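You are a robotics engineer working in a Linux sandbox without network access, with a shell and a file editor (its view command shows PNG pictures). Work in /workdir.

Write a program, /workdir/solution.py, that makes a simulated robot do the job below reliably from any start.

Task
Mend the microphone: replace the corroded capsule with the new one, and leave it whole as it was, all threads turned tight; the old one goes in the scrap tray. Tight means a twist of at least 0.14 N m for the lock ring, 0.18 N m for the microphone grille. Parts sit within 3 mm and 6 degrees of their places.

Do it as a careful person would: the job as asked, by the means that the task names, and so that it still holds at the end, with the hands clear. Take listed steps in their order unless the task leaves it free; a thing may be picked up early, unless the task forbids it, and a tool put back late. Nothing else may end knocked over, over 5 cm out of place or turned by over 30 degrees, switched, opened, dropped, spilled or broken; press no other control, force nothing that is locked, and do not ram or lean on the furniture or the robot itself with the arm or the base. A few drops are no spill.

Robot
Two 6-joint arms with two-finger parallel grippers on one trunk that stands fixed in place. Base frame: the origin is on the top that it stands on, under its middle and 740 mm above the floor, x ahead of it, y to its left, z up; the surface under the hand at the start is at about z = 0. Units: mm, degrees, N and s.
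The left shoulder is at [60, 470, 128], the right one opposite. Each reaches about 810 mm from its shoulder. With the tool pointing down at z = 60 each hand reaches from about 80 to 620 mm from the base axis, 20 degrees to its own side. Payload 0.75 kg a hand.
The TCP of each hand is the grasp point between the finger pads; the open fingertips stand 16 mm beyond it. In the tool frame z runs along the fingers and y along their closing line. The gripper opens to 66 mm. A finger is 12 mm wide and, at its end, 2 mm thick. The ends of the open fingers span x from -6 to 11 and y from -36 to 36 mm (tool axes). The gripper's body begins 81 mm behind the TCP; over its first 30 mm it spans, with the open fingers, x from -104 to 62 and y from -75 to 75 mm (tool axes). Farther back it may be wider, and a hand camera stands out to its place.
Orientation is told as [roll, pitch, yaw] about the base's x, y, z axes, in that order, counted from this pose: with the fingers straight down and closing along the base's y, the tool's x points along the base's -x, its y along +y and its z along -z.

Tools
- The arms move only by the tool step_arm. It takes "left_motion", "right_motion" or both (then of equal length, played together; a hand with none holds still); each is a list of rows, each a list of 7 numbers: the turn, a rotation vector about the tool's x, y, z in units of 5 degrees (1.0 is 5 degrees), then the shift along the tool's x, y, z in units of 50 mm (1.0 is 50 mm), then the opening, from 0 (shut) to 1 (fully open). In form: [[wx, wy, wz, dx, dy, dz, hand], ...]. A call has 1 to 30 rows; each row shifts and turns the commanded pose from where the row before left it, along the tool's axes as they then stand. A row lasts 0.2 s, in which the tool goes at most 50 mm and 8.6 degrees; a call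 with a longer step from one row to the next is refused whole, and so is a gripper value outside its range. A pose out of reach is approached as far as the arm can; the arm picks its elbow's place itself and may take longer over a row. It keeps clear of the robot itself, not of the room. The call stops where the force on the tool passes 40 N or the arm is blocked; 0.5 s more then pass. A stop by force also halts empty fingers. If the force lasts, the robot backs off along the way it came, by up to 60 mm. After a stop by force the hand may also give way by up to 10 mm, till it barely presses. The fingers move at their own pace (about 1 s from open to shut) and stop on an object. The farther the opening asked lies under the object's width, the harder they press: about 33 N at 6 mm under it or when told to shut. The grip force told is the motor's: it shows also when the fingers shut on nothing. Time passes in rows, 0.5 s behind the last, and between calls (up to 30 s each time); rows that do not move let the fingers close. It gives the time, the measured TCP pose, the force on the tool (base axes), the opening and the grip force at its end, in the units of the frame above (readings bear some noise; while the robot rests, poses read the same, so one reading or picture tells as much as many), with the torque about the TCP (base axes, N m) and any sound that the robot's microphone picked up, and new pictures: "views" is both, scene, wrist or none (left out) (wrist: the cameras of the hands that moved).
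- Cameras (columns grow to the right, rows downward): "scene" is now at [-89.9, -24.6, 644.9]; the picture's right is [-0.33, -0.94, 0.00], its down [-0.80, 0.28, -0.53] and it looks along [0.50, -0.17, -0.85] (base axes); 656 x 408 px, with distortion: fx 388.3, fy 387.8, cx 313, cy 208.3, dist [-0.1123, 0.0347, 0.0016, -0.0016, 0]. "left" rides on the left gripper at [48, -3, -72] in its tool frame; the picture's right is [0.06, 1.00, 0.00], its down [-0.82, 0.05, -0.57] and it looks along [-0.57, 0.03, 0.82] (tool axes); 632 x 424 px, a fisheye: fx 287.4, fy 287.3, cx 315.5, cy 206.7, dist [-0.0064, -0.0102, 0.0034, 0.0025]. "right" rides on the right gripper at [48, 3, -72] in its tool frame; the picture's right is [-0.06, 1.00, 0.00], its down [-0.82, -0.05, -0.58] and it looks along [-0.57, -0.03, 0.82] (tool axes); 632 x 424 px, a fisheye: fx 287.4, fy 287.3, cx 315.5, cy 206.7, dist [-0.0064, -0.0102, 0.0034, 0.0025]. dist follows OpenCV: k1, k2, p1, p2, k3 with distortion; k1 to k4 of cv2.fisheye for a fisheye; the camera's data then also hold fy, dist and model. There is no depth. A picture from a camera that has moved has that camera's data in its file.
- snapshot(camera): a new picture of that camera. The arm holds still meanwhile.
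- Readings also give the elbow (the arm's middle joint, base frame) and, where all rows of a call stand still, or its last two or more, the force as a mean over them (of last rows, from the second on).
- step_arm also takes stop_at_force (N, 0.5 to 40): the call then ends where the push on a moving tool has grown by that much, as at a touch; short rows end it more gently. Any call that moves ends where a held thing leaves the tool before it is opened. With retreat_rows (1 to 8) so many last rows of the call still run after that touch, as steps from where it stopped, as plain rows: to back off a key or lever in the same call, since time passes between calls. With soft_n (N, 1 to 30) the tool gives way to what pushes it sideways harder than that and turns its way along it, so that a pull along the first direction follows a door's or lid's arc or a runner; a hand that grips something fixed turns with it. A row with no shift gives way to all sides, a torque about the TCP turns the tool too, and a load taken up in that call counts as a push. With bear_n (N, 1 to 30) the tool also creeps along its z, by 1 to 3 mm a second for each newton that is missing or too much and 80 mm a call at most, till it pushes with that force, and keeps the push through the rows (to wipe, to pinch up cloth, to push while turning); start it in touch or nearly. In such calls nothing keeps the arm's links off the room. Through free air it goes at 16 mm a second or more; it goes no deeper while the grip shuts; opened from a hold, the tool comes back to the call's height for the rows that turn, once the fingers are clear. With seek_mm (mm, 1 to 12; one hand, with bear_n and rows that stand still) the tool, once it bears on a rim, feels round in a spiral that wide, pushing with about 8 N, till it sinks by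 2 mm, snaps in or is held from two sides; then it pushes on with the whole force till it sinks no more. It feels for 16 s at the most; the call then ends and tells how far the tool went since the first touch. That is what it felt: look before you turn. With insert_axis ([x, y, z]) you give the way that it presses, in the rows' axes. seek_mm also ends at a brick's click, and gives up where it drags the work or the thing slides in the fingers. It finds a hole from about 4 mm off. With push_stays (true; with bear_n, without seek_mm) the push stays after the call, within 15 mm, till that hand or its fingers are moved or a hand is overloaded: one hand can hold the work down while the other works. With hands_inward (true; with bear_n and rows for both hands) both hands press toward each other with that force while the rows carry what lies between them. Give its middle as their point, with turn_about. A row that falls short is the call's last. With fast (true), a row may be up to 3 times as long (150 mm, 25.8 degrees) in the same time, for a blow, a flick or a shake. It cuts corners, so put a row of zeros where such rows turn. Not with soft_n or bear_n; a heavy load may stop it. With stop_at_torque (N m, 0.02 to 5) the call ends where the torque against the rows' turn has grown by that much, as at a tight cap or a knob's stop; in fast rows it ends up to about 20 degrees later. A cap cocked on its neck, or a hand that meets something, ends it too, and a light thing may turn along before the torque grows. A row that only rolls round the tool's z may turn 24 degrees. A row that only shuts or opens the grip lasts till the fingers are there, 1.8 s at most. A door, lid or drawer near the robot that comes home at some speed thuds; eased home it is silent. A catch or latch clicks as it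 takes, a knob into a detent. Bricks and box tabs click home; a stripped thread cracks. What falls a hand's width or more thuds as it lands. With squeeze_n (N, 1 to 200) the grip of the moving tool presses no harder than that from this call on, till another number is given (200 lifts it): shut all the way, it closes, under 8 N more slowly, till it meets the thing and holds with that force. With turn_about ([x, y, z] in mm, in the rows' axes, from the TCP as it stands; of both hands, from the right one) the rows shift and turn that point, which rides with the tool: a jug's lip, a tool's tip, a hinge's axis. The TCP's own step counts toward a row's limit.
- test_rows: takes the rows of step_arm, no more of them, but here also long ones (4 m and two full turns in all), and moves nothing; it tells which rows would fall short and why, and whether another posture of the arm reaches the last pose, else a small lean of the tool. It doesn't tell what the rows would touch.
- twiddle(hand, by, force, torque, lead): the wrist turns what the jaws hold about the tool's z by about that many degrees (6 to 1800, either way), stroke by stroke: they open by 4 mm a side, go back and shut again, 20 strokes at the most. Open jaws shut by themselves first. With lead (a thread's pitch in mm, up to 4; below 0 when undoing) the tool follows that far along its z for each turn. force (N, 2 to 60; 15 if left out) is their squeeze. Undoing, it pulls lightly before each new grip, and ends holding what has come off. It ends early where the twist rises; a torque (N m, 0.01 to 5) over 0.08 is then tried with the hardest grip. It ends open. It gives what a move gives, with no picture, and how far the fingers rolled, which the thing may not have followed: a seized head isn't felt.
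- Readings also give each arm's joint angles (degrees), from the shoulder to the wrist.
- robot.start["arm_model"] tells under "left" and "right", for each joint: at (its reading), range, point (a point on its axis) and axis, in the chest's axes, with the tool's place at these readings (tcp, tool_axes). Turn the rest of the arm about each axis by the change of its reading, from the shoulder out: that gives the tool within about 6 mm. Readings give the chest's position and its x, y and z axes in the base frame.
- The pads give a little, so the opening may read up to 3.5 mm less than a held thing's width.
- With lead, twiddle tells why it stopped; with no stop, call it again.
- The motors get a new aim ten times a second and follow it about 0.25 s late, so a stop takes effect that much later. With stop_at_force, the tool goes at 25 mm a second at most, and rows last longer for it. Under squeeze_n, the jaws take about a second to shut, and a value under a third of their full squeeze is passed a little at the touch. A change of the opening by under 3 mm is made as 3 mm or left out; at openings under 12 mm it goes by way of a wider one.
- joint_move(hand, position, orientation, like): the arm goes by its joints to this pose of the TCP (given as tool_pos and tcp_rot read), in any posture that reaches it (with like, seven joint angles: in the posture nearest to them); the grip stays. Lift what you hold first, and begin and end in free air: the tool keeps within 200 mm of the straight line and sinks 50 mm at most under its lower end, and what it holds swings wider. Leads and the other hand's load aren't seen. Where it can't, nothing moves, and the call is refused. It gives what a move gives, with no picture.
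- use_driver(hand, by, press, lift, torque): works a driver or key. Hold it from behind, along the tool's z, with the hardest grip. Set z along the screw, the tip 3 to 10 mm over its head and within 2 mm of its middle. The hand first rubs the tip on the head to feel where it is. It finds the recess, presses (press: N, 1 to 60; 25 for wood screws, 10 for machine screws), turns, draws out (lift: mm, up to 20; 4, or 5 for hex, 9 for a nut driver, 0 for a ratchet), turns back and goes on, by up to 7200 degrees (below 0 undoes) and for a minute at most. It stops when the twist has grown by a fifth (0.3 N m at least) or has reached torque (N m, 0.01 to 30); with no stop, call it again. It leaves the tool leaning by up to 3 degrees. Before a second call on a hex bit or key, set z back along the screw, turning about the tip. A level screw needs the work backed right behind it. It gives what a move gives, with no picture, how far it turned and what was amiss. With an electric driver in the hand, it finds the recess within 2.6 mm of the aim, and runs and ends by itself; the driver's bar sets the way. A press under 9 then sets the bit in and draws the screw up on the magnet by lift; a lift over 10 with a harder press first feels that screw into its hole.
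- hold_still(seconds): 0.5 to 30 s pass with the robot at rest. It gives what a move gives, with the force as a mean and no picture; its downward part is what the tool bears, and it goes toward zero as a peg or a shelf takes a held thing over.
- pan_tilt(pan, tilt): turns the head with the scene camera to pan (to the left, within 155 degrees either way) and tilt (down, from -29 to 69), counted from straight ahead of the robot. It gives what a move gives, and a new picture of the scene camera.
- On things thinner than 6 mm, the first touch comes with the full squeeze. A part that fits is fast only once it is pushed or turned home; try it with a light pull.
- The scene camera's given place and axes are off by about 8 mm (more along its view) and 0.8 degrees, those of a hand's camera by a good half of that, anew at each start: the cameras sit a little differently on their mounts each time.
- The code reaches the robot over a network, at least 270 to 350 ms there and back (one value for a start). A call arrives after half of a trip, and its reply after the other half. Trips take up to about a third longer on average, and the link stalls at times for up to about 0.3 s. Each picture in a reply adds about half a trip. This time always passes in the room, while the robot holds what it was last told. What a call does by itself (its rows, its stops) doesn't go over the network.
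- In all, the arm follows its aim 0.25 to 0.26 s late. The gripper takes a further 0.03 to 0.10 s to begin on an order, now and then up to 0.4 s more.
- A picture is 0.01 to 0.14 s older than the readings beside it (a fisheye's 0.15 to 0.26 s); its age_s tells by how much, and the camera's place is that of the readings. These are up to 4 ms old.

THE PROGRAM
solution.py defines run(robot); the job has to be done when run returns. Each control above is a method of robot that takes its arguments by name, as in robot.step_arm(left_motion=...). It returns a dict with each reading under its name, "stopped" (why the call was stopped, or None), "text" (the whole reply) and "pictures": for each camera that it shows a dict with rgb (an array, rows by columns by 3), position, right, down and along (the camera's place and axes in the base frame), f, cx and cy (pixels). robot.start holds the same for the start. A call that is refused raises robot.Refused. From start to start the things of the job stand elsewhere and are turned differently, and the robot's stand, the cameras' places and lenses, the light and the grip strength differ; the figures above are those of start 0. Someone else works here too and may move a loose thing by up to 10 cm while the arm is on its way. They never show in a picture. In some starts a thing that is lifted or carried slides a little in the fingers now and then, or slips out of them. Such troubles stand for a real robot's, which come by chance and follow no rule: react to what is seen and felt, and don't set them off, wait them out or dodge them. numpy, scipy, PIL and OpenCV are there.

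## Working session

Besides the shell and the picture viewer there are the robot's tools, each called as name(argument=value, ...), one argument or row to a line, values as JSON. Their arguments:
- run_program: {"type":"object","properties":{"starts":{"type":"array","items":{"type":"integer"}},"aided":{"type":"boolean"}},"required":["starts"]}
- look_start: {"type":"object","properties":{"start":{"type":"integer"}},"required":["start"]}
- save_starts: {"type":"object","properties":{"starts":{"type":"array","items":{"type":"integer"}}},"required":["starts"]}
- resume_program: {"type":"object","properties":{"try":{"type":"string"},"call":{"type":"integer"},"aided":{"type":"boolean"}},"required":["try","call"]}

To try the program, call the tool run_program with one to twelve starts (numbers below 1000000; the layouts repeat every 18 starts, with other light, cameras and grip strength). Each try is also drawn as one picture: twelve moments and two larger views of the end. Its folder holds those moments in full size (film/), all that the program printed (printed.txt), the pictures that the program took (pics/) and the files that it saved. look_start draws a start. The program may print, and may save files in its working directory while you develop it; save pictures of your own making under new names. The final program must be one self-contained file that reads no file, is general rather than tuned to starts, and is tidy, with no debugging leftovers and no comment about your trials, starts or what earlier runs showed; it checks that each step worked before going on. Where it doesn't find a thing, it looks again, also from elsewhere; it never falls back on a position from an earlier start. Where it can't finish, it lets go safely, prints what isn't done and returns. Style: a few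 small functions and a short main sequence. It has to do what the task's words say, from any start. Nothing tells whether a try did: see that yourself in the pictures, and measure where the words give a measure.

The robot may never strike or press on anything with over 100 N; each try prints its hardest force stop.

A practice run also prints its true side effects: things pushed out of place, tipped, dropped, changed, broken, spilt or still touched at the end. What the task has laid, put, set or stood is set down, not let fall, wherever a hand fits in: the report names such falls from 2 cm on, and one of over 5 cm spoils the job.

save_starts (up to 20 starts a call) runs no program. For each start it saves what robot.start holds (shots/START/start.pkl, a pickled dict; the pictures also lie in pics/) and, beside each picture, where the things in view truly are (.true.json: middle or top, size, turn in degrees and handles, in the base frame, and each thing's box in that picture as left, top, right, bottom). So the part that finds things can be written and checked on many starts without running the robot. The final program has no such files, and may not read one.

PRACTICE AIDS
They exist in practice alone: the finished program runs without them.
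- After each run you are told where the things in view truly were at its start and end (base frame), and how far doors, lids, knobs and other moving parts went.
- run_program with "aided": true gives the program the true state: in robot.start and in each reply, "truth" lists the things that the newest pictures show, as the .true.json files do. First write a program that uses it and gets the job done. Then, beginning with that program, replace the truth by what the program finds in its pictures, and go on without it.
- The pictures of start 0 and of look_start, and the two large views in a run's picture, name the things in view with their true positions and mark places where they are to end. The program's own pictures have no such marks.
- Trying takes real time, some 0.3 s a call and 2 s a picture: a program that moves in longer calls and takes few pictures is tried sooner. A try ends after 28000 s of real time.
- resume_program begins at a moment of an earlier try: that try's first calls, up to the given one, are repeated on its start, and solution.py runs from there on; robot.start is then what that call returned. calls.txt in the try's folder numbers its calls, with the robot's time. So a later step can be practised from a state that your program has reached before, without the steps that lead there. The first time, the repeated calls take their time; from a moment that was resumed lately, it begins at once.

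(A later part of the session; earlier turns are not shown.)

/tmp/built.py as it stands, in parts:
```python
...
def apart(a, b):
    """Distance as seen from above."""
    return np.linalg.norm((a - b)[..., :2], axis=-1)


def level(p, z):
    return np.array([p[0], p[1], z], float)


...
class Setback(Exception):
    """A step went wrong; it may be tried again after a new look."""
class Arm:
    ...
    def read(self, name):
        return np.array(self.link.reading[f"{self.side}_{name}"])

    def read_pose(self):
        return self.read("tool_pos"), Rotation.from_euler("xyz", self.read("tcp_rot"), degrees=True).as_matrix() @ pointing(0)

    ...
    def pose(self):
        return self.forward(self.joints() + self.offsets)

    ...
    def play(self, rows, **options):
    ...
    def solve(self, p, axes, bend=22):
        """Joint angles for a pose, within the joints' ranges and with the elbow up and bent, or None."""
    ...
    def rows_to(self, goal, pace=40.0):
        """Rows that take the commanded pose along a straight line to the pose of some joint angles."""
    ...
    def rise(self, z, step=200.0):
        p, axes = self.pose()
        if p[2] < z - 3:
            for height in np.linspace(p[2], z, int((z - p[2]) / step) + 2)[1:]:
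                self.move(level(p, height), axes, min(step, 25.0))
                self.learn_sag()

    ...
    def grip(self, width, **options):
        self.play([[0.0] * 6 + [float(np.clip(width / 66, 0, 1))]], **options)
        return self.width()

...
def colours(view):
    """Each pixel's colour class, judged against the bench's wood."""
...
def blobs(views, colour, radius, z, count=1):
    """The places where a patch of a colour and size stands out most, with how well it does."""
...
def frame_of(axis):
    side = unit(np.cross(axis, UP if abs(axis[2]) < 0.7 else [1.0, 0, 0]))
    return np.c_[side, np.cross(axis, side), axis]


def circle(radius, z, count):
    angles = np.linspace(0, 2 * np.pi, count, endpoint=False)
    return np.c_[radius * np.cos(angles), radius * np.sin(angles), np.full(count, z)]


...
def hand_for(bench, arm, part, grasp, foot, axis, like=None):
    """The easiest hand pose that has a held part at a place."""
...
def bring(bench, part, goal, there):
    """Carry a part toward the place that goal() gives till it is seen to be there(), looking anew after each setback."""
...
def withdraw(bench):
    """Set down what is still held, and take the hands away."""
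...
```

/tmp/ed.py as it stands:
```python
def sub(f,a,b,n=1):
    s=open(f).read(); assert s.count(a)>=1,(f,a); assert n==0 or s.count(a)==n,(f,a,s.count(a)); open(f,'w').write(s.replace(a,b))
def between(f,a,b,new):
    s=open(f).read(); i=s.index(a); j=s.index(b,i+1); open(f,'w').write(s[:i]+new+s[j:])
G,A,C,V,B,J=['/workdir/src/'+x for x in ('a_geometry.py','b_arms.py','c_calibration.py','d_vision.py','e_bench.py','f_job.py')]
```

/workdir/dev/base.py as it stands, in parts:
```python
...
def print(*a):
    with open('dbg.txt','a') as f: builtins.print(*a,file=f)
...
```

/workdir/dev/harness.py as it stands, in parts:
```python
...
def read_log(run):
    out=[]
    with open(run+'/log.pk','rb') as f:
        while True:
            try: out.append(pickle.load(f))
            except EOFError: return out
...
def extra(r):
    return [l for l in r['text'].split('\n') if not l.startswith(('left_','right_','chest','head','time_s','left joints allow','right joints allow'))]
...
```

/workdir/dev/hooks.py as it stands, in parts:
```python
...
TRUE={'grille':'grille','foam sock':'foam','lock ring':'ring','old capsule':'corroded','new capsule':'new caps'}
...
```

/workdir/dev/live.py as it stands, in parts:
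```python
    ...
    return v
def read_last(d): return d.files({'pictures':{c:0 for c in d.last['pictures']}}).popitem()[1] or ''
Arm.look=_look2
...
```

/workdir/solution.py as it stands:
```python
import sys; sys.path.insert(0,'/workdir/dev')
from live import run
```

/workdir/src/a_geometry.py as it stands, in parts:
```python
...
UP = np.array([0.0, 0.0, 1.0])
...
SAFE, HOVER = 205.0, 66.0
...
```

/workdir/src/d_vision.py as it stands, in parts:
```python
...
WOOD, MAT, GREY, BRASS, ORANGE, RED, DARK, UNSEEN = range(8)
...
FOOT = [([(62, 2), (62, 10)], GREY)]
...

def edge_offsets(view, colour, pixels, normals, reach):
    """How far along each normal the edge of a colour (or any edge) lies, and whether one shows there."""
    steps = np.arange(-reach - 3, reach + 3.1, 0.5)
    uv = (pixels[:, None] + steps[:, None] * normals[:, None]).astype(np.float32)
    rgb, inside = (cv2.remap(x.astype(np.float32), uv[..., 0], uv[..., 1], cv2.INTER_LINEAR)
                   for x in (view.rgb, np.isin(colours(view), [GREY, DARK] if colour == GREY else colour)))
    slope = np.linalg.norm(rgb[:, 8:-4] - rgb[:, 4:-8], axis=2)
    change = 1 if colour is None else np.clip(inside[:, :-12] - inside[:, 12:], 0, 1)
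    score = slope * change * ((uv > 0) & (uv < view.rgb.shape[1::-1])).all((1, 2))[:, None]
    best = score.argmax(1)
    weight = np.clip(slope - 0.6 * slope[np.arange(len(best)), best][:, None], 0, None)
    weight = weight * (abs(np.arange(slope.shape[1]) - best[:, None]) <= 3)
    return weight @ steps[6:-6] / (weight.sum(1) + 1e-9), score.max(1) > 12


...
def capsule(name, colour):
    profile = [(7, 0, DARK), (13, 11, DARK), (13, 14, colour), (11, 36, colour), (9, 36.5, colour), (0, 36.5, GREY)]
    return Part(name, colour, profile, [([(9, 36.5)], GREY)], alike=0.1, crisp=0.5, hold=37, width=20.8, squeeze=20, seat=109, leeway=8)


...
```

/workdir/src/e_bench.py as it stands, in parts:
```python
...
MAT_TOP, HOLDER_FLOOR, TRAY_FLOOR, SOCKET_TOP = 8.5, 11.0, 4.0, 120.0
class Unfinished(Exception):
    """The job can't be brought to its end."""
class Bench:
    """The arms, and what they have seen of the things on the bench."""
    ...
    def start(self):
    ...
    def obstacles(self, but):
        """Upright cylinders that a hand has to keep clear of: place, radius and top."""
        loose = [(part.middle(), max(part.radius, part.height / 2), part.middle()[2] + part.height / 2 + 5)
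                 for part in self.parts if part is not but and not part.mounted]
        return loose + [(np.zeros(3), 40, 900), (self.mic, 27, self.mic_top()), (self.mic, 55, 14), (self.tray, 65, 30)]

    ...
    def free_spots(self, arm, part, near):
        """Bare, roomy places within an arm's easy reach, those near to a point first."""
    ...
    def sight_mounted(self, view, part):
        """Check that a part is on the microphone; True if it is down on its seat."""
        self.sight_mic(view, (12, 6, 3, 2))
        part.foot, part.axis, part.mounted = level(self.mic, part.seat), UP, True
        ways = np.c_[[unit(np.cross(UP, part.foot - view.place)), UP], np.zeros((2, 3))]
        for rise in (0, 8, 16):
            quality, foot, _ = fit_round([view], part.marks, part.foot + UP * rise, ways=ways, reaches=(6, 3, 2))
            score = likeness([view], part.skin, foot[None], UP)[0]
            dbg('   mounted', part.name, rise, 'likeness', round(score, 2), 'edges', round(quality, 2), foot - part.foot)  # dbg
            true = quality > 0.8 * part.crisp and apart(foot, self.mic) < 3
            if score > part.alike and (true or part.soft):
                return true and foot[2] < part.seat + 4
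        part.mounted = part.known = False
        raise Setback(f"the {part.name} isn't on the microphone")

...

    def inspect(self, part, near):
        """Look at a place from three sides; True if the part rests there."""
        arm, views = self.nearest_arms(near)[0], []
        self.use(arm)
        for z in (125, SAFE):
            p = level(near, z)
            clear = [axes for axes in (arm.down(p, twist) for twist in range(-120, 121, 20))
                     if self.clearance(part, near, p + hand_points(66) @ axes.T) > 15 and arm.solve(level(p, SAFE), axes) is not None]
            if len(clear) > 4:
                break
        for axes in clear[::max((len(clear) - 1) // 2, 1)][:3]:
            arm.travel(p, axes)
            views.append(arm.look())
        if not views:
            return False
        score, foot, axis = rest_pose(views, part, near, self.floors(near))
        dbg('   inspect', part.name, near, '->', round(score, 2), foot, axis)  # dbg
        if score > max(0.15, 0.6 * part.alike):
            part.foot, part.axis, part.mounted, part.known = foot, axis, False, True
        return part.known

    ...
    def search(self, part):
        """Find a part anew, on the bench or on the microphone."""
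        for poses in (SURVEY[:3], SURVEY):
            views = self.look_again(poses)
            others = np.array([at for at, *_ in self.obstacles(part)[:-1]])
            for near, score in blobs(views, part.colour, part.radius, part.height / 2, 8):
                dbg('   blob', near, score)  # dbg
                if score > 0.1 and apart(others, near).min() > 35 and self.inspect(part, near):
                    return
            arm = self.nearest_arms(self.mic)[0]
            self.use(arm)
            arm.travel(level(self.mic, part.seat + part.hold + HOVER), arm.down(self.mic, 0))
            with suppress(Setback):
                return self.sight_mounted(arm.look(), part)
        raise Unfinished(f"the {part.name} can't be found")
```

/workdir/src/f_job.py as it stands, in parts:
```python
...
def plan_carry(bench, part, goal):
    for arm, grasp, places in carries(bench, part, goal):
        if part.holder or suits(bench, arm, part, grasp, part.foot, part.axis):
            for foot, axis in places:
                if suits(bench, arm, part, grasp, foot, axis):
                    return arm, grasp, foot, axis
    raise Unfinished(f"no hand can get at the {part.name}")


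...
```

View /workdir/pics/s.png

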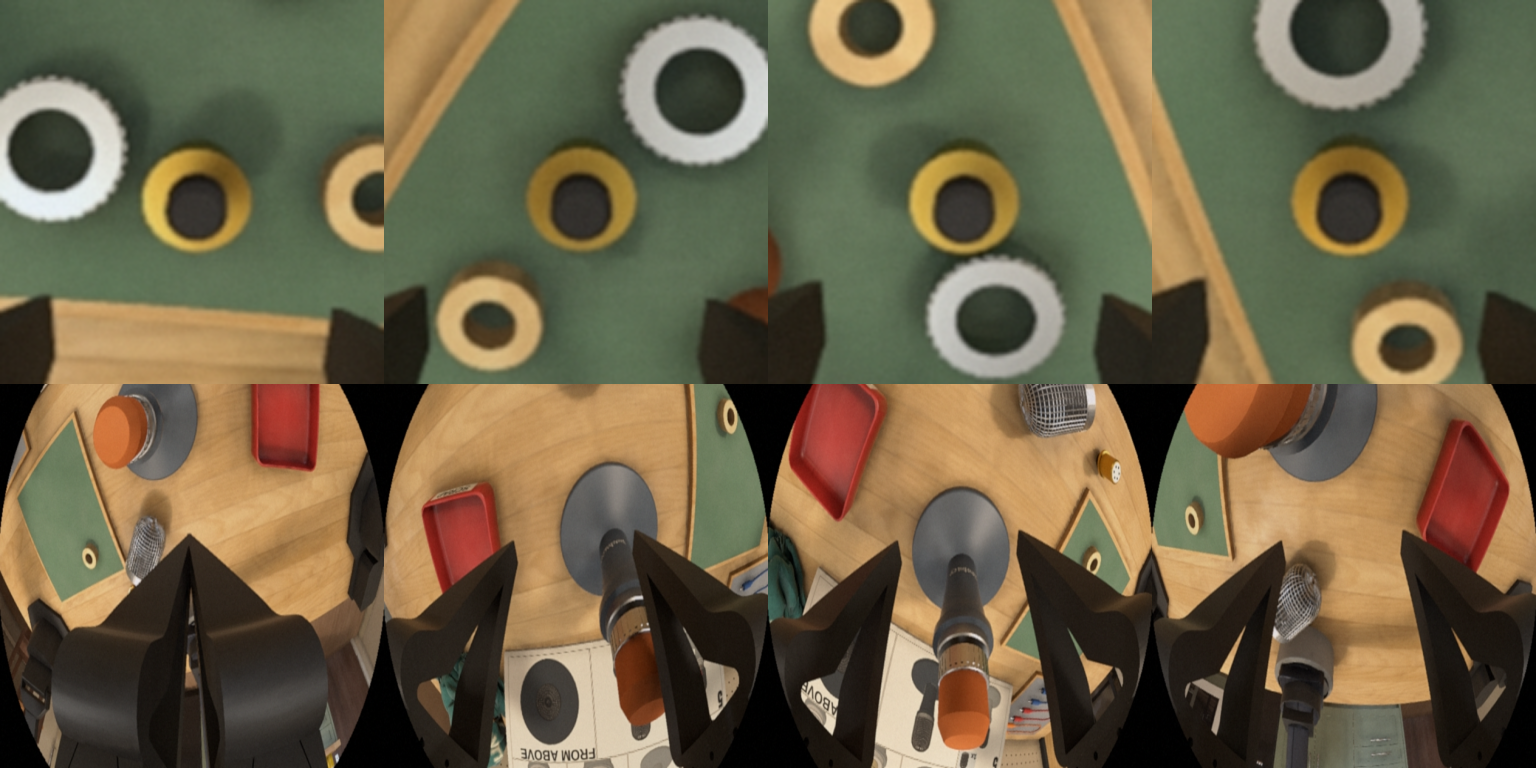

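View /workdir/runs/033_start0/film/11_600s.png

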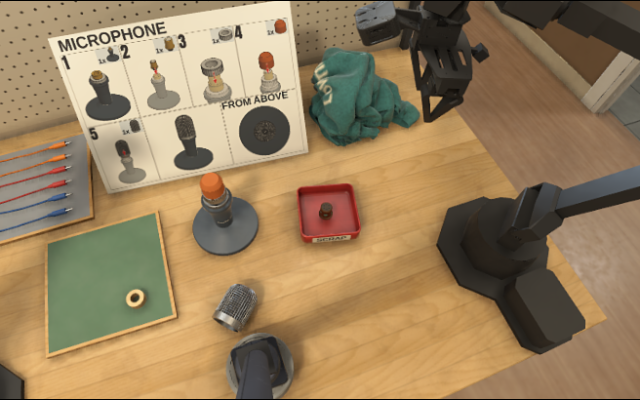

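```bash
cd /workdir; python - <<'E'
import sys,glob; sys.path.insert(0,'/workdir/dev')
from harness import *
seen=0
for run in sorted(glob.glob('runs/*')):
    try: log=read_log(run)
    except Exception as e: continue
    if len(log)<60: continue
    ev=[]
    for i,(n,k,r) in enumerate(log):
        if 'left the tool' in (r.get('stopped') or ''):
            s='left' if 'left_motion' in k else 'right'
            # time since last closing
            j=i
            while j>0 and not ('squeeze_n' in log[j][1] and len(log[j][1].get(s+'_motion',[]))==1): j-=1
            ev.append((i,r['time_s'],round(r['time_s']-log[j][2]['time_s'],1),log[j][1].get('squeeze_n'),log[j][2][s+'_width'],r[s+'_tool_pos'],[x[:60] for x in extra(r) if 'stopped' not in x]))
    print(run[5:],len(log),end=' ')
    for e in ev: print('\n     ',e,end='')
    print()
E
```

```text
007_start2 71 
008_start2 88 
008_start7 88 
010_start2 63 
010_start7 63 
011_start2 79 
012_start2 156 
013_start2 209 
014_start2 261 
015_start2 323 
      (293, 466.5, 2.2, 20, 37.3, [293.9, 262.1, 84.2], [])
016_start2 374 
017_start2 417 
018_start2 183 
019_start2 228 
021_start0 327 
021_start4 115 
023_start9 109 
024_start0 606 
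024_start1 559 
024_start2 767 
      (281, 527.7, 8.1, 8, 35.4, [170.4, 9.4, 132.4], [])
      (282, 529.2, 0.0, 25, 0.0, [181.1, 9.6, 133.7], [])
024_start4 590 
025_start4 410 
      (319, 601.4, 13.4, 20, 31.2, [211.7, -62.6, 149.0], [])
026_start0 606 
      (412, 777.5, 1.4, 3, 32.7, [97.8, -170.8, 23.9], [])
      (459, 866.4, 1.3, 3, 33.1, [317.8, 83.0, 23.5], [])
026_start1 399 
      (284, 522.9, 1.0, 3, 33.7, [286.2, 206.2, 31.2], [])
026_start11 357 
      (311, 552.3, 1.0, 3, 33.4, [278.3, 178.3, 29.5], [])
026_start12 440 
      (316, 562.9, 1.4, 3, 33.7, [231.9, 249.6, 31.2], [])
026_start14 209 
026_start2 554 
      (345, 617.8, 1.4, 3, 32.9, [241.9, 217.6, 31.3], [])
      (367, 652.3, 1.5, 3, 33.8, [259.5, 225.2, 39.9], [])
026_start3 426 
026_start5 413 
      (289, 544.9, 0.0, 3, 32.0, [302.4, -58.4, 23.8], [])
026_start6 248 
      (90, 179.0, 6.8, 3, 35.0, [297.8, -244.5, 203.1], ['heard: thud'])
      (132, 273.0, 0.0, 3, 32.1, [293.9, -157.9, 26.6], [])
      (152, 308.2, 0.0, 3, 32.3, [298.6, -255.5, 23.2], [])
      (185, 369.6, 1.5, 3, 32.6, [296.1, -239.1, 47.5], [])
      (242, 475.4, 1.3, 3, 32.6, [299.2, -254.3, 18.1], [])
026_start7 409 
      (292, 519.4, 0.0, 3, 33.1, [280.8, 213.2, 33.6], [])
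026_start8 220 
026_start9 414 
      (277, 499.2, 0.0, 3, 27.9, [292.7, -42.0, 25.0], [])
      (299, 543.4, 1.6, 3, 32.2, [290.9, -45.0, 28.7], [])
027_start11 335 
028_start11 514 
      (309, 565.6, 0.7, 3, 33.4, [279.9, 175.6, 29.0], [])
      (466, 772.0, 0.0, 3, 32.2, [283.9, 173.4, 31.9], [])
029_start11 479 
      (309, 566.4, 0.7, 3, 33.4, [280.4, 175.9, 28.8], [])
030_start11 512 
      (309, 566.9, 0.7, 3, 32.1, [280.5, 176.0, 29.0], [])
      (324, 587.9, 0.9, 20, 31.3, [287.3, 174.4, 28.4], [])
      (382, 673.1, 0.7, 3, 30.6, [292.8, 173.4, 31.8], [])
      (432, 742.6, 1.2, 20, 28.9, [294.2, 173.9, 30.4], [])
      (482, 813.9, 0.0, 3, 30.4, [297.4, 173.2, 32.5], [])
      (483, 814.8, 0.9, 3, 30.4, [297.7, 173.3, 32.5], [])
      (498, 835.8, 0.0, 20, 30.8, [297.1, 175.8, 31.8], [])
031_start11 805 
032_start11 938 
033_start0 332 
      (68, 143.0, 10.8, 20, 50.2, [211.9, -40.3, 199.5], ['heard: thud'])
033_start10 416 
033_start11 411 
033_start13 417 
033_start14 482 
033_start15 455 
033_start16 501 
033_start17 429 
033_start2 525 
      (203, 373.1, 2.8, 20, 20.8, [227.4, 169.7, 203.1], [])
033_start4 426 
033_start6 433 
033_start8 469 
```

```bash
cd /workdir; python - <<'E'
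import sys,glob; sys.path.insert(0,'/workdir/dev')
from harness import *
log=read_log('runs/033_start0')
for t in log[78][2]['truth']: print(str(t)[:330])
for t in log[0][2]['truth']: print(t['name'],t.get('centre') or t.get('top'),t.get('size'))
for run in ('033_start4','033_start6'):
    log=read_log('runs/'+run); print([t for t in log[0][2]['truth'] if 'new cap' in t['name']]); 
E
grep -h 'inspect new' runs/033_start4/dbg.txt runs/033_start6/dbg.txt | head -4
```

```text
{'name': 'desk microphone', 'centre': [270.0, -6.0, 60.0], 'size': [124.0, 124.0, 120.0], 'yaw': -70.0, 'tilt': 0, 'foot_top_z': [0.0, 120.0]}
{'name': 'new capsule', 'centre': [91.0, 113.0, 18.0], 'size': [26.0, 26.0, 36.0], 'yaw': -179.0, 'tilt': 0, 'foot_top_z': [0.0, 36.0]}
{'name': 'foam sock', 'centre': [271.0, -6.0, 141.0], 'size': [36.0, 36.0, 30.0], 'yaw': -69.0, 'tilt': 0, 'foot_top_z': [126.0, 156.0]}
{'name': 'lock ring', 'centre': [270.0, -6.0, 119.0], 'size': [38.0, 38.0, 15.0], 'yaw': -70.0, 'tilt': 0, 'foot_top_z': [112.0, 126.0]}
{'name': 'microphone grille', 'centre': [105.0, 10.0, 26.0], 'size': [52.0, 52.0, 68.0], 'yaw': 45.0, 'tilt': 90, 'foot_top_z': [-11.0, 63.0]}
{'name': 'scrap tray', 'top': [227.0, -196.0, 4.0], 'size': [104.0, 104.0], 'yaw': -104.0}
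{'name': 'scrap tray', 'centre': [227.0, -196.0, 15.0], 'size': [110.0, 110.0, 30.0], 'yaw': -104.0, 'tilt': 0, 'foot_top_z': [0.0, 30.0]}
{'name': 'microphone board', 'centre': [235.0, 220.0, 11.0], 'size': [220.0, 220.0, 22.0], 'yaw': -90.0, 'tilt': 0, 'foot_top_z': [0.0, 22.0]}
{'name': 'microphone leaflet', 'centre': [497.0, -13.0, 133.0], 'size': [420.0, 193.0, 265.0], 'yaw': -95.0, 'tilt': 0, 'foot_top_z': [0.0, 265.0]}
{'name': 'blue plug', 'centre': [399.0, 296.0, 15.0], 'size': [11.0, 11.0, 50.0], 'yaw': 49.0, 'tilt': 90, 'foot_top_z': [9.0, 20.0]}
{'name': 'blue patch lead', 'centre': [418.0, 393.0, 11.0], 'corners': [[437.0, 319.0, 14.0], [434.0, 452.0, 11.0], [402.0, 453.0, 11.0], [399.0, 319.0, 14.0]], 'top_z': 14.0}
{'name': 'blue plug', 'centre': [437.0, 296.0, 15.0], 'size': [11.0, 11.0, 50.0], 'yaw': 42.0, 'tilt': 90, 'foot_top_z': [9.0, 20.0]}
{'name': 'red plug', 'centre': [471.0, 296.0, 15.0], 'size': [11.0, 11.0, 50.0], 'yaw': 42.0, 'tilt': 90, 'foot_top_z': [9.0, 20.0]}
{'name': 'red patch lead', 'centre': [490.0, 392.0, 11.0], 'corners': [[509.0, 319.0, 14.0], [504.0, 450.0, 11.0], [474.0, 452.0, 11.0], [471.0, 319.0, 14.0]], 'top_z': 14.0}
{'name': 'short lead board', 'centre': [490.0, 360.0, 5.0], 'size': [250.0, 240.0, 9.0], 'yaw': -90.0, 'tilt': 0, 'foot_top_z': [0.0, 9.0]}
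{'name': 'red plug', 'centre': [509.0, 296.0, 15.0], 'size': [11.0, 11.0, 50.0], 'yaw': 76.0, 'tilt': 90, 'foot_top_z': [9.0, 20.0]}
desk microphone [275.0, -6.0, 60.0] [124.0, 124.0, 120.0]
new capsule [91.0, 113.0, 18.0] [26.0, 26.0, 36.0]
microphone grille [275.0, -6.0, 134.0] [52.0, 52.0, 68.0]
scrap tray [227.0, -196.0, 4.0] [104.0, 104.0]
scrap tray [227.0, -196.0, 15.0] [110.0, 110.0, 30.0]
microphone leaflet [497.0, -13.0, 133.0] [420.0, 193.0, 265.0]
microphone board [235.0, 220.0, 11.0] [220.0, 220.0, 22.0]
blue plug [399.0, 296.0, 15.0] [11.0, 11.0, 50.0]
blue plug [437.0, 296.0, 15.0] [11.0, 11.0, 50.0]
teal t-shirt [472.0, -352.0, 44.0] None
red plug [471.0, 296.0, 15.0] [11.0, 11.0, 50.0]
red plug [509.0, 296.0, 15.0] [11.0, 11.0, 50.0]
orange plug [543.0, 296.0, 15.0] [11.0, 11.0, 50.0]
blue patch lead [418.0, 393.0, 11.0] None
short lead board [490.0, 360.0, 5.0] [250.0, 240.0, 9.0]
orange plug [581.0, 296.0, 15.0] [11.0, 11.0, 50.0]
[{'name': 'new capsule', 'centre': [123.0, 104.0, 12.0], 'size': [26.0, 26.0, 36.0], 'yaw': -102.0, 'tilt': 96, 'foot_top_z': [-8.0, 33.0]}]
[{'name': 'new capsule', 'centre': [109.0, 209.0, 12.0], 'size': [26.0, 26.0, 36.0], 'yaw': 49.0, 'tilt': 96, 'foot_top_z': [-5.0, 30.0]}]
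   inspect new capsule [112.  92.   0.] -> 0.36 [130.25 105.    12.  ] [-1.  0.  0.]
   inspect new capsule [112. 204.   0.] -> 0.52 [ 94.32 220.13  12.  ] [ 0.69 -0.72  0.  ]
```

```bash
cd /workdir; exec 2>&1
python - <<'E'
exec(open('/tmp/ed.py').read())
sub(V,"profile = [(7, 0, DARK), (13, 11, DARK), (13, 14, colour), (11, 36, colour), (9, 36.5, colour), (0, 36.5, GREY)]",
      "profile = [(7, 0, DARK), (7, 11, DARK), (13, 11, colour), (13, 14, colour), (11, 36, colour), (9, 36.5, colour), (0, 36.5, GREY)]")
sub(V,'''def edge_offsets(''','''def hide(view, colour, shape, foot, axis=UP):
    """Rule out a colour where it belongs to a known thing."""
    pixels = view.pixels(foot + np.vstack([circle(r + 3, z, 40) for r, z, *_ in shape]) @ frame_of(axis).T)
    pixels, mask = pixels[pixels[:, 0] > -999].astype(np.int32), np.zeros_like(colours(view))
    if len(pixels):
        view.classes[(cv2.fillConvexPoly(mask, cv2.convexHull(pixels), 1) > 0) & (view.classes == colour)] = UNSEEN


def edge_offsets(''')
sub(B,'''    def inspect(self, part, near):''','''    def hide_others(self, views, part):
        for view in views:
            for shape, foot in ((FOOT[0][0], self.mic), ([(22, 0), (22, SOCKET_TOP)], self.mic), ([(50, 0), (50, 40)], np.zeros(3))):
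                hide(view, GREY, shape, foot)
            for other in self.parts:
                if other is not part:
                    hide(view, other.colour, other.profile, level(self.mic, other.seat) if other.mounted else other.foot, other.axis)

    def inspect(self, part, near):''')
sub(B,'''        score, foot, axis = rest_pose(views''','''        self.hide_others(views, part)
        score, foot, axis = rest_pose(views''')
sub(B,'''            others = np.array([at for at, *_ in self.obstacles(part)[:-1]])
''','''            self.hide_others(views, part)
''')
sub(B,"if score > 0.1 and apart(others, near).min() > 35 and self.inspect(part, near):","if score > 0.1 and self.inspect(part, near):")
sub(B,"blobs(views, part.colour, part.radius, part.height / 2, 8)","blobs(views, part.colour, part.radius, part.height / 2, 4)")
sub(J,'''    raise Unfinished(f"no hand can get at the {part.name}")''','''    part.known = False
    raise Setback(f"no hand can get at the {part.name}")''')
E
cat > dev/dropx.py <<'E'
import sys; sys.path.insert(0,'/workdir/dev')
import live
from live import *
_put=live.put; _rest=live.rest_pose
state={'left':0,'rng':None}
def drop(bench,part,foot,axis):
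    arm,rng=part.holder,state['rng']; p,axes=hand_for(bench,arm,part,part.grasp,foot,axis)
    wide=min(1,(part.grasp.width+12)/66); z=arm.pose()[0][2]
    if z<120 and rng.random()<0.3: arm.rise(rng.uniform(z+30,SAFE)); rows=[[0.]*6+[wide]]
    else:
        arm.rise(SAFE); over=level(p,max(p[2],SAFE)); rows=arm.rows_to(arm.solve(over,axes)+arm.sag); k=rng.integers(len(rows))
        rows=rows[:k+3]
        for r in rows[k:]: r[6]=wide
    arm.play(rows); arm.grip(wide*66); arm.aim=arm.read_pose(); arm.grip(0); dbg('DROP',part.name,arm.pose()[0])
    raise Setback('injected')
def put(bench,part,foot,axis):
    if state['left']>0 and axis[2]>0.9 and not state.get('just'):
        state['left']-=1; return drop(bench,part,foot,axis)
    return _put(bench,part,foot,axis)
def rest_pose(views,part,near,floors):
    out=_rest(views,part,near,floors); t=[t for t in views[-1].truth or [] if TRUE[part.name] in t['name'] and 'centre' in t]
    d=views[-1].arm.link.robot
    dbg('REST',part.name,d.n,len(views),'near',near[:2],'est',round(out[0],2),out[1]+out[2]*part.height/2,out[2],'true',(t[0]['centre'],t[0]['tilt']) if t else None)
    return out
live.put=put; live.rest_pose=rest_pose
def experiment(robot,count):
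    bench=Bench(robot); grille,foam,ring,old,new=bench.parts
    state['rng']=np.random.default_rng(int(robot.start['pictures']['left']['rgb'].sum())+SEED)
    bench.start(); res=[]
    for part in (grille,foam,ring,new):
        for k in range(count):
            state['left']=1; goal=[None]
            def where():
                if goal[0] is None: goal[0]=next(bench.free_spots(bench.arms[state['rng'].integers(2)],part,bench.mic))
                return goal[0]
            try:
                bring(bench,part,where,lambda:state['left']==0 and not part.mounted and part.axis[2]>0.9 and goal[0] is not None and apart(part.foot,goal[0])<15); res.append(part.name[0]+'+')
            except (Unfinished,robot.Refused) as e:
                dbg('FAILED',part.name,e); res.append(part.name[0]+'-')
                for arm in bench.arms:
                    with suppress(Setback): arm.grip(66); arm.rise(SAFE)
                part.holder=None; break
    print(' '.join(res)); dbg('RESULT',' '.join(res)); withdraw(bench)
SEED=0
def install(count,seed=0):
    global SEED; SEED=seed
    live._run=lambda robot:experiment(robot,count)
    return live.run
E
printf "import sys; sys.path.insert(0,'/workdir/dev')\nimport dropx\nrun=dropx.install(2)\n" > solution.py; python -c "import solution"
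```

```text
(no output)
```

run_program(
  starts=[1,3,5,7,9,12,14,17],
  aided=true,
)

```text
start 1: the program ran to its end; ended at 1685 s after 789 calls; force stops 0; side effects: none; picture: runs/034_start1/film.png
truly, at the start (base frame, mm): desk microphone middle [215.0, 49.0, 60.0], turned -121.0 degrees; new capsule middle [139.0, 216.0, 18.0], turned 160.0 degrees; microphone grille middle [215.0, 49.0, 134.0], turned -121.0 degrees; scrap tray top [245.0, -137.0, 4.0], turned -85.0 degrees; microphone board middle [285.0, 270.0, 11.0], turned -90.0 degrees; scrap tray middle [245.0, -137.0, 15.0], turned -85.0 degrees; blue plug middle [449.0, 346.0, 15.0], turned 49.0 degrees; blue plug middle [487.0, 346.0, 15.0], turned 42.0 degrees; red plug middle [521.0, 346.0, 15.0], turned 42.0 degrees; blue patch lead middle [468.0, 443.0, 11.0]; microphone leaflet middle [571.0, 39.0, 133.0], turned -97.0 degrees; red plug middle [559.0, 346.0, 15.0], turned 76.0 degrees; short lead board middle [540.0, 410.0, 5.0], turned -90.0 degrees; orange plug middle [593.0, 346.0, 15.0], turned 54.0 degrees; red patch lead middle [540.0, 442.0, 11.0]; teal t-shirt middle [522.0, -302.0, 44.0], its own corners (two of the hem, then the upper outer ends) [[428.0, -310.0, 4.0], [532.0, -284.0, 2.0], [441.0, -431.0, 12.0], [453.0, -243.0, 1.0]], the middle of its top edge [632.0, -334.0, 4.0], 12% lying open
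truly, at the end (base frame, mm): 
g+ g+ f+ f+ l- n+ n+

start 3: the program ran to its end; ended at 1262 s after 664 calls; force stops 0; side effects: none; picture: runs/034_start3/film.png
truly, at the start (base frame, mm): desk microphone middle [151.0, 39.0, 60.0], turned -67.0 degrees; new capsule middle [90.0, 269.0, 13.0], turned 51.0 degrees; microphone grille middle [151.0, 39.0, 134.0], turned -67.0 degrees; scrap tray top [178.0, -137.0, 4.0], turned -123.0 degrees; blue plug middle [399.0, 346.0, 15.0], turned 49.0 degrees; microphone leaflet middle [493.0, 40.0, 133.0], turned -81.0 degrees; microphone board middle [235.0, 270.0, 11.0], turned -90.0 degrees; blue plug middle [437.0, 346.0, 15.0], turned 42.0 degrees; scrap tray middle [178.0, -137.0, 15.0], turned -123.0 degrees; red plug middle [471.0, 346.0, 15.0], turned 42.0 degrees; red plug middle [509.0, 346.0, 15.0], turned 76.0 degrees; blue patch lead middle [418.0, 443.0, 11.0]; orange plug middle [543.0, 346.0, 15.0], turned 54.0 degrees; short lead board middle [490.0, 410.0, 5.0], turned -90.0 degrees; red patch lead middle [490.0, 442.0, 11.0]; orange plug middle [581.0, 346.0, 15.0], turned 153.0 degrees
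truly, at the end (base frame, mm): desk microphone middle [147.0, 37.0, 60.0], turned -63.0 degrees; new capsule middle [-57.0, 263.0, 13.0], turned 119.0 degrees; foam sock middle [297.0, -200.0, 15.0], turned -35.0 degrees; lock ring middle [227.0, -261.0, 7.0], turned -65.0 degrees; microphone grille middle [271.0, -42.0, 34.0], turned -111.0 degrees; corroded capsule middle [147.0, 38.0, 127.0], turned -66.0 degrees; scrap tray top [178.0, -137.0, 4.0], turned -123.0 degrees; microphone board middle [235.0, 270.0, 11.0], turned -90.0 degrees; scrap tray middle [178.0, -137.0, 15.0], turned -123.0 degrees; blue plug middle [399.0, 346.0, 15.0], turned 49.0 degrees; blue plug middle [437.0, 346.0, 15.0], turned 42.0 degrees; blue patch lead middle [418.0, 443.0, 11.0]; teal t-shirt middle [469.0, -298.0, 34.0], its own corners (two of the hem, then the upper outer ends) [[374.0, -314.0, 2.0], [482.0, -284.0, 2.0], [394.0, -434.0, 12.0], [401.0, -243.0, 1.0]], the middle of its top edge [583.0, -335.0, 4.0], 13% lying open; red plug middle [471.0, 346.0, 15.0], turned 42.0 degrees; short lead board middle [490.0, 410.0, 5.0], turned -90.0 degrees; red plug middle [509.0, 346.0, 15.0], turned 76.0 degrees
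elf.play_both([arm.rows_to(goal) for arm, goal in zip(self.arms, goals)])
                    ~~~~~~~~~~~^^^^^^
  File "/workdir/src/b_arms.py", line 110, in rows_to
    (start, facing), end = self.aim, self.forward(goal)[0]
                                     ~~~~~~~~~~~~^^^^^^
  File "/workdir/src/b_arms.py", line 35, in forward
    for point, hinge, step in zip(self.points, self.hinges, turn(self.hinges * (q - self.at)[:, None])):
                                                                                ~~^~~~~~~~~
TypeError: unsupported operand type(s) for -: 'NoneType' and 'float'

start 5: the program ran to its end; ended at 1407 s after 705 calls; force stops 0; side effects: none; picture: runs/034_start5/film.png
truly, at the start (base frame, mm): desk microphone middle [171.0, -5.0, 60.0], turned -60.0 degrees; new capsule middle [135.0, 172.0, 18.0], turned -145.0 degrees; microphone grille middle [171.0, -5.0, 134.0], turned -60.0 degrees; scrap tray top [278.0, -196.0, 4.0], turned -81.0 degrees; scrap tray middle [278.0, -196.0, 15.0], turned -81.0 degrees; microphone board middle [285.0, 211.0, 11.0], turned -89.0 degrees; microphone leaflet middle [544.0, -5.0, 133.0], turned -90.0 degrees; teal t-shirt middle [522.0, -352.0, 44.0], its own corners (two of the hem, then the upper outer ends) [[428.0, -360.0, 4.0], [532.0, -334.0, 2.0], [441.0, -481.0, 12.0], [453.0, -293.0, 1.0]], the middle of its top edge [632.0, -384.0, 4.0], 12% lying open; blue plug middle [449.0, 296.0, 15.0], turned 49.0 degrees; blue plug middle [487.0, 296.0, 15.0], turned 42.0 degrees; red plug middle [521.0, 296.0, 15.0], turned 42.0 degrees; red plug middle [559.0, 296.0, 15.0], turned 76.0 degrees; blue patch lead middle [468.0, 393.0, 11.0]
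truly, at the end (base frame, mm): desk microphone middle [171.0, -5.0, 60.0], turned -59.0 degrees; new capsule middle [225.0, 217.0, 27.0], turned 37.0 degrees; foam sock middle [313.0, 37.0, 15.0], turned 63.0 degrees; lock ring middle [283.0, 150.0, 16.0], turned 22.0 degrees; microphone grille middle [150.0, -152.0, 34.0], turned -105.0 degrees; corroded capsule middle [171.0, -5.0, 127.0], turned -59.0 degrees; scrap tray top [278.0, -196.0, 4.0], turned -81.0 degrees; scrap tray middle [278.0, -196.0, 15.0], turned -81.0 degrees; microphone board middle [285.0, 211.0, 11.0], turned -89.0 degrees; blue plug middle [449.0, 296.0, 15.0], turned 49.0 degrees; blue patch lead middle [468.0, 393.0, 11.0]; blue plug middle [487.0, 296.0, 15.0], turned 42.0 degrees; teal t-shirt middle [520.0, -351.0, 41.0], its own corners (two of the hem, then the upper outer ends) [[428.0, -361.0, 4.0], [532.0, -333.0, 2.0], [442.0, -482.0, 12.0], [453.0, -293.0, 1.0]], the middle of its top edge [632.0, -384.0, 4.0], 12% lying open; red plug middle [521.0, 296.0, 15.0], turned 42.0 degrees; red patch lead middle [540.0, 392.0, 11.0]; short lead board middle [540.0, 360.0, 5.0], turned -90.0 degrees
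g+ g+ f+ f+ l+ l+ n+ n+

start 7: the program ran to its end; ended at 1052 s after 507 calls; force stops 0; side effects: none; picture: runs/034_start7/film.png
truly, at the start (base frame, mm): desk microphone middle [174.0, 61.0, 60.0], turned -115.0 degrees; new capsule middle [155.0, 221.0, 18.0], turned 115.0 degrees; microphone grille middle [174.0, 61.0, 134.0], turned -115.0 degrees; scrap tray top [197.0, -134.0, 4.0], turned -78.0 degrees; blue plug middle [449.0, 346.0, 15.0], turned 49.0 degrees; blue patch lead middle [468.0, 443.0, 11.0]; blue plug middle [487.0, 346.0, 15.0], turned 42.0 degrees; red plug middle [521.0, 346.0, 15.0], turned 42.0 degrees; red patch lead middle [540.0, 442.0, 11.0]; short lead board middle [540.0, 410.0, 5.0], turned -90.0 degrees; microphone board middle [285.0, 270.0, 11.0], turned -90.0 degrees; red plug middle [559.0, 346.0, 15.0], turned 76.0 degrees; orange plug middle [593.0, 346.0, 15.0], turned 54.0 degrees; orange patch lead middle [612.0, 443.0, 11.0]; orange plug middle [631.0, 346.0, 15.0], turned 153.0 degrees; teal t-shirt middle [522.0, -302.0, 44.0], its own corners (two of the hem, then the upper outer ends) [[428.0, -310.0, 4.0], [532.0, -283.0, 2.0], [441.0, -431.0, 12.0], [453.0, -243.0, 1.0]], the middle of its top edge [632.0, -334.0, 4.0], 12% lying open
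truly, at the end (base frame, mm): desk microphone middle [174.0, 61.0, 60.0], turned -115.0 degrees; new capsule middle [101.0, 356.0, 12.0], turned 75.0 degrees; foam sock middle [175.0, 62.0, 141.0], turned -112.0 degrees; lock ring middle [174.0, 61.0, 119.0], turned -115.0 degrees; microphone grille middle [235.0, -8.0, 34.0], turned -110.0 degrees; scrap tray top [197.0, -134.0, 4.0], turned -78.0 degrees; microphone board middle [285.0, 270.0, 11.0], turned -90.0 degrees; scrap tray middle [197.0, -134.0, 15.0], turned -78.0 degrees; blue plug middle [449.0, 346.0, 15.0], turned 49.0 degrees; blue plug middle [487.0, 346.0, 15.0], turned 42.0 degrees; blue patch lead middle [468.0, 443.0, 11.0]; teal t-shirt middle [522.0, -302.0, 44.0], its own corners (two of the hem, then the upper outer ends) [[428.0, -310.0, 4.0], [532.0, -283.0, 2.0], [441.0, -431.0, 12.0], [453.0, -243.0, 1.0]], the middle of its top edge [632.0, -334.0, 4.0], 12% lying open; red plug middle [521.0, 346.0, 15.0], turned 42.0 degrees; short lead board middle [540.0, 410.0, 5.0], turned -90.0 degrees; red plug middle [559.0, 346.0, 15.0], turned 76.0 degrees
elf.play_both([arm.rows_to(goal) for arm, goal in zip(self.arms, goals)])
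                    ~~~~~~~~~~~^^^^^^
  File "/workdir/src/b_arms.py", line 110, in rows_to
    (start, facing), end = self.aim, self.forward(goal)[0]
                                     ~~~~~~~~~~~~^^^^^^
  File "/workdir/src/b_arms.py", line 35, in forward
    for point, hinge, step in zip(self.points, self.hinges, turn(self.hinges * (q - self.at)[:, None])):
                                                                                ~~^~~~~~~~~
TypeError: unsupported operand type(s) for -: 'NoneType' and 'float'

start 9: the program ran to its end; ended at 406 s after 204 calls; force stops 0; side effects: mic sock is still touched; picture: runs/034_start9/film.png
truly, at the start (base frame, mm): desk microphone middle [152.0, -82.0, 60.0], turned -86.0 degrees; new capsule middle [117.0, 33.0, 18.0], turned -14.0 degrees; microphone grille middle [152.0, -82.0, 134.0], turned -86.0 degrees; scrap tray top [141.0, -234.0, 4.0], turned -97.0 degrees; blue patch lead middle [418.0, 343.0, 11.0]; red patch lead middle [490.0, 342.0, 11.0]; teal t-shirt middle [472.0, -402.0, 44.0], its own corners (two of the hem, then the upper outer ends) [[378.0, -410.0, 4.0], [482.0, -383.0, 2.0], [391.0, -531.0, 12.0], [403.0, -343.0, 1.0]], the middle of its top edge [582.0, -434.0, 4.0], 12% lying open; short lead board middle [490.0, 310.0, 5.0], turned -90.0 degrees; scrap tray middle [141.0, -234.0, 15.0], turned -97.0 degrees; orange patch lead middle [562.0, 343.0, 11.0]; blue plug middle [399.0, 246.0, 15.0], turned 49.0 degrees; blue plug middle [437.0, 246.0, 15.0], turned 42.0 degrees; red plug middle [471.0, 246.0, 15.0], turned 42.0 degrees; red plug middle [509.0, 246.0, 15.0], turned 76.0 degrees; orange plug middle [543.0, 246.0, 15.0], turned 54.0 degrees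; orange plug middle [581.0, 246.0, 15.0], turned 153.0 degrees
truly, at the end (base frame, mm): desk microphone middle [152.0, -82.0, 60.0], turned -86.0 degrees; new capsule middle [117.0, 33.0, 18.0], turned -14.0 degrees; foam sock middle [59.0, -35.0, 18.0], turned -77.0 degrees; lock ring middle [152.0, -82.0, 119.0], turned -86.0 degrees; microphone grille middle [231.0, 112.0, 43.0], turned 10.0 degrees; corroded capsule middle [152.0, -82.0, 127.0], turned -86.0 degrees; scrap tray top [141.0, -234.0, 4.0], turned -97.0 degrees; scrap tray middle [141.0, -234.0, 15.0], turned -97.0 degrees; microphone board middle [235.0, 170.0, 11.0], turned -90.0 degrees; blue plug middle [399.0, 246.0, 15.0], turned 49.0 degrees; blue patch lead middle [418.0, 343.0, 11.0]; blue plug middle [437.0, 246.0, 15.0], turned 42.0 degrees; red plug middle [471.0, 246.0, 15.0], turned 42.0 degrees; teal t-shirt middle [472.0, -402.0, 44.0], its own corners (two of the hem, then the upper outer ends) [[378.0, -410.0, 4.0], [482.0, -383.0, 2.0], [391.0, -531.0, 12.0], [403.0, -343.0, 1.0]], the middle of its top edge [582.0, -434.0, 4.0], 12% lying open; short lead board middle [490.0, 310.0, 5.0], turned -90.0 degrees; red patch lead middle [490.0, 342.0, 11.0]
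elf.play_both([arm.rows_to(goal) for arm, goal in zip(self.arms, goals)])
                    ~~~~~~~~~~~^^^^^^
  File "/workdir/src/b_arms.py", line 110, in rows_to
    (start, facing), end = self.aim, self.forward(goal)[0]
                                     ~~~~~~~~~~~~^^^^^^
  File "/workdir/src/b_arms.py", line 35, in forward
    for point, hinge, step in zip(self.points, self.hinges, turn(self.hinges * (q - self.at)[:, None])):
                                                                                ~~^~~~~~~~~
TypeError: unsupported operand type(s) for -: 'NoneType' and 'float'

start 12: the program ran to its end; ended at 1714 s after 873 calls; force stops 0; side effects: none; picture: runs/034_start12/film.png
truly, at the start (base frame, mm): desk microphone middle [180.0, 2.0, 60.0], turned -73.0 degrees; new capsule middle [141.0, 154.0, 12.0], turned 63.0 degrees; microphone grille middle [180.0, 2.0, 134.0], turned -73.0 degrees; scrap tray top [266.0, -177.0, 4.0], turned -75.0 degrees; microphone board middle [285.0, 220.0, 11.0], turned -90.0 degrees; scrap tray middle [266.0, -177.0, 15.0], turned -75.0 degrees; microphone leaflet middle [552.0, 1.0, 133.0], turned -93.0 degrees; blue plug middle [449.0, 296.0, 15.0], turned 49.0 degrees; blue plug middle [487.0, 296.0, 15.0], turned 42.0 degrees; red plug middle [521.0, 296.0, 15.0], turned 42.0 degrees; teal t-shirt middle [522.0, -352.0, 44.0], its own corners (two of the hem, then the upper outer ends) [[428.0, -360.0, 4.0], [532.0, -333.0, 2.0], [441.0, -481.0, 12.0], [453.0, -293.0, 1.0]], the middle of its top edge [632.0, -384.0, 4.0], 12% lying open; red plug middle [559.0, 296.0, 15.0], turned 76.0 degrees; blue patch lead middle [468.0, 393.0, 11.0]; orange plug middle [593.0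, 296.0, 15.0], turned 54.0 degrees; short lead board middle [540.0, 360.0, 5.0], turned -90.0 degrees; red patch lead middle [540.0, 392.0, 11.0]
truly, at the end (base frame, mm): desk microphone middle [175.0, 1.0, 60.0], turned -67.0 degrees; new capsule middle [137.0, 206.0, 18.0], turned 46.0 degrees; foam sock middle [296.0, 153.0, 24.0], turned -27.0 degrees; lock ring middle [-46.0, -227.0, 18.0], turned 41.0 degrees; microphone grille middle [225.0, -439.0, 26.0], turned -162.0 degrees; corroded capsule middle [175.0, 0.0, 127.0], turned -65.0 degrees; scrap tray top [266.0, -177.0, 4.0], turned -75.0 degrees; microphone board middle [292.0, 213.0, 11.0], turned -89.0 degrees; blue plug middle [449.0, 296.0, 15.0], turned 49.0 degrees; blue patch lead middle [468.0, 393.0, 11.0]; scrap tray middle [266.0, -177.0, 15.0], turned -75.0 degrees; blue plug middle [487.0, 296.0, 15.0], turned 42.0 degrees; red plug middle [521.0, 296.0, 15.0], turned 42.0 degrees; teal t-shirt middle [522.0, -352.0, 44.0], its own corners (two of the hem, then the upper outer ends) [[428.0, -360.0, 4.0], [532.0, -333.0, 2.0], [441.0, -481.0, 12.0], [453.0, -293.0, 1.0]], the middle of its top edge [632.0, -384.0, 4.0], 12% lying open; red patch lead middle [540.0, 392.0, 11.0]; short lead board middle [540.0, 360.0, 5.0], turned -90.0 degrees
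g+ g- f+ f+ l- n+ n+

start 14: the program ran to its end; ended at 1089 s after 553 calls; force stops 0; side effects: none; picture: runs/034_start14/film.png
truly, at the start (base frame, mm): desk microphone middle [188.0, -26.0, 60.0], turned -63.0 degrees; new capsule middle [225.0, 170.0, 29.0], turned -90.0 degrees; microphone grille middle [188.0, -26.0, 134.0], turned -63.0 degrees; scrap tray top [212.0, -186.0, 4.0], turned -94.0 degrees; scrap tray middle [212.0, -186.0, 15.0], turned -94.0 degrees; microphone board middle [285.0, 220.0, 11.0], turned -90.0 degrees; microphone leaflet middle [559.0, -6.0, 133.0], turned -85.0 degrees; teal t-shirt middle [522.0, -352.0, 44.0], its own corners (two of the hem, then the upper outer ends) [[428.0, -360.0, 4.0], [532.0, -334.0, 2.0], [441.0, -481.0, 12.0], [453.0, -293.0, 1.0]], the middle of its top edge [632.0, -384.0, 4.0], 12% lying open; blue plug middle [449.0, 296.0, 15.0], turned 49.0 degrees; blue plug middle [487.0, 296.0, 15.0], turned 42.0 degrees; red plug middle [521.0, 296.0, 15.0], turned 42.0 degrees; red plug middle [559.0, 296.0, 15.0], turned 76.0 degrees
truly, at the end (base frame, mm): desk microphone middle [209.0, -20.0, 60.0], turned -44.0 degrees; new capsule middle [225.0, 170.0, 29.0], turned -90.0 degrees; foam sock middle [84.0, 0.0, 15.0], turned 164.0 degrees; lock ring middle [209.0, -20.0, 119.0], turned -44.0 degrees; microphone grille middle [122.0, 95.0, 34.0], turned -25.0 degrees; corroded capsule middle [209.0, -20.0, 127.0], turned -45.0 degrees; scrap tray top [212.0, -186.0, 4.0], turned -94.0 degrees; scrap tray middle [212.0, -186.0, 15.0], turned -94.0 degrees; microphone board middle [285.0, 220.0, 11.0], turned -90.0 degrees; blue plug middle [449.0, 296.0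, 15.0], turned 49.0 degrees; blue patch lead middle [468.0, 393.0, 11.0]; blue plug middle [487.0, 296.0, 15.0], turned 42.0 degrees; teal t-shirt middle [522.0, -352.0, 44.0], its own corners (two of the hem, then the upper outer ends) [[428.0, -360.0, 4.0], [532.0, -334.0, 2.0], [441.0, -481.0, 12.0], [453.0, -293.0, 1.0]], the middle of its top edge [632.0, -384.0, 4.0], 12% lying open; red plug middle [521.0, 296.0, 15.0], turned 42.0 degrees; short lead board middle [540.0, 360.0, 5.0], turned -90.0 degrees; red patch lead middle [540.0, 392.0, 11.0]
elf.play_both([arm.rows_to(goal) for arm, goal in zip(self.arms, goals)])
                    ~~~~~~~~~~~^^^^^^
  File "/workdir/src/b_arms.py", line 110, in rows_to
    (start, facing), end = self.aim, self.forward(goal)[0]
                                     ~~~~~~~~~~~~^^^^^^
  File "/workdir/src/b_arms.py", line 35, in forward
    for point, hinge, step in zip(self.points, self.hinges, turn(self.hinges * (q - self.at)[:, None])):
                                                                                ~~^~~~~~~~~
TypeError: unsupported operand type(s) for -: 'NoneType' and 'float'

start 17: the program ran to its end; ended at 1899 s after 993 calls; force stops 0; side effects: none; picture: runs/034_start17/film.png
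truly, at the start (base frame, mm): desk microphone middle [198.0, -3.0, 60.0], turned -107.0 degrees; new capsule middle [176.0, 147.0, 27.0], turned 169.0 degrees; microphone grille middle [198.0, -3.0, 134.0], turned -107.0 degrees; scrap tray top [223.0, -185.0, 4.0], turned -90.0 degrees; scrap tray middle [223.0, -185.0, 15.0], turned -90.0 degrees; microphone leaflet middle [533.0, -8.0, 133.0], turned -91.0 degrees; microphone board middle [280.0, 224.0, 11.0], turned -88.0 degrees; teal t-shirt middle [522.0, -352.0, 44.0], its own corners (two of the hem, then the upper outer ends) [[428.0, -360.0, 4.0], [532.0, -334.0, 2.0], [441.0, -481.0, 12.0], [453.0, -293.0, 1.0]], the middle of its top edge [632.0, -384.0, 4.0], 12% lying open; blue plug middle [449.0, 296.0, 15.0], turned 49.0 degrees; blue plug middle [487.0, 296.0, 15.0], turned 42.0 degrees; red plug middle [521.0, 296.0, 15.0], turned 42.0 degrees
truly, at the end (base frame, mm): desk microphone middle [198.0, -3.0, 60.0], turned -107.0 degrees; new capsule middle [176.0, 147.0, 27.0], turned 169.0 degrees; foam sock middle [183.0, -346.0, 18.0], turned 45.0 degrees; lock ring middle [198.0, -3.0, 119.0], turned -107.0 degrees; microphone grille middle [105.0, -122.0, 34.0], turned -90.0 degrees; corroded capsule middle [197.0, -3.0, 127.0], turned -107.0 degrees; scrap tray top [223.0, -185.0, 4.0], turned -90.0 degrees; microphone board middle [280.0, 224.0, 11.0], turned -88.0 degrees; blue plug middle [449.0, 296.0, 15.0], turned 49.0 degrees; scrap tray middle [223.0, -185.0, 15.0], turned -90.0 degrees; blue patch lead middle [468.0, 393.0, 11.0]; blue plug middle [487.0, 296.0, 15.0], turned 42.0 degrees; red plug middle [521.0, 296.0, 15.0], turned 42.0 degrees; red patch lead middle [540.0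, 392.0, 11.0]; short lead board middle [540.0, 360.0, 5.0], turned -90.0 degrees; teal t-shirt middle [522.0, -352.0, 44.0], its own corners (two of the hem, then the upper outer ends) [[428.0, -360.0, 4.0], [532.0, -334.0, 2.0], [441.0, -481.0, 12.0], [453.0, -293.0, 1.0]], the middle of its top edge [632.0, -384.0, 4.0], 12% lying open
g+ g+ f- l- n-
```

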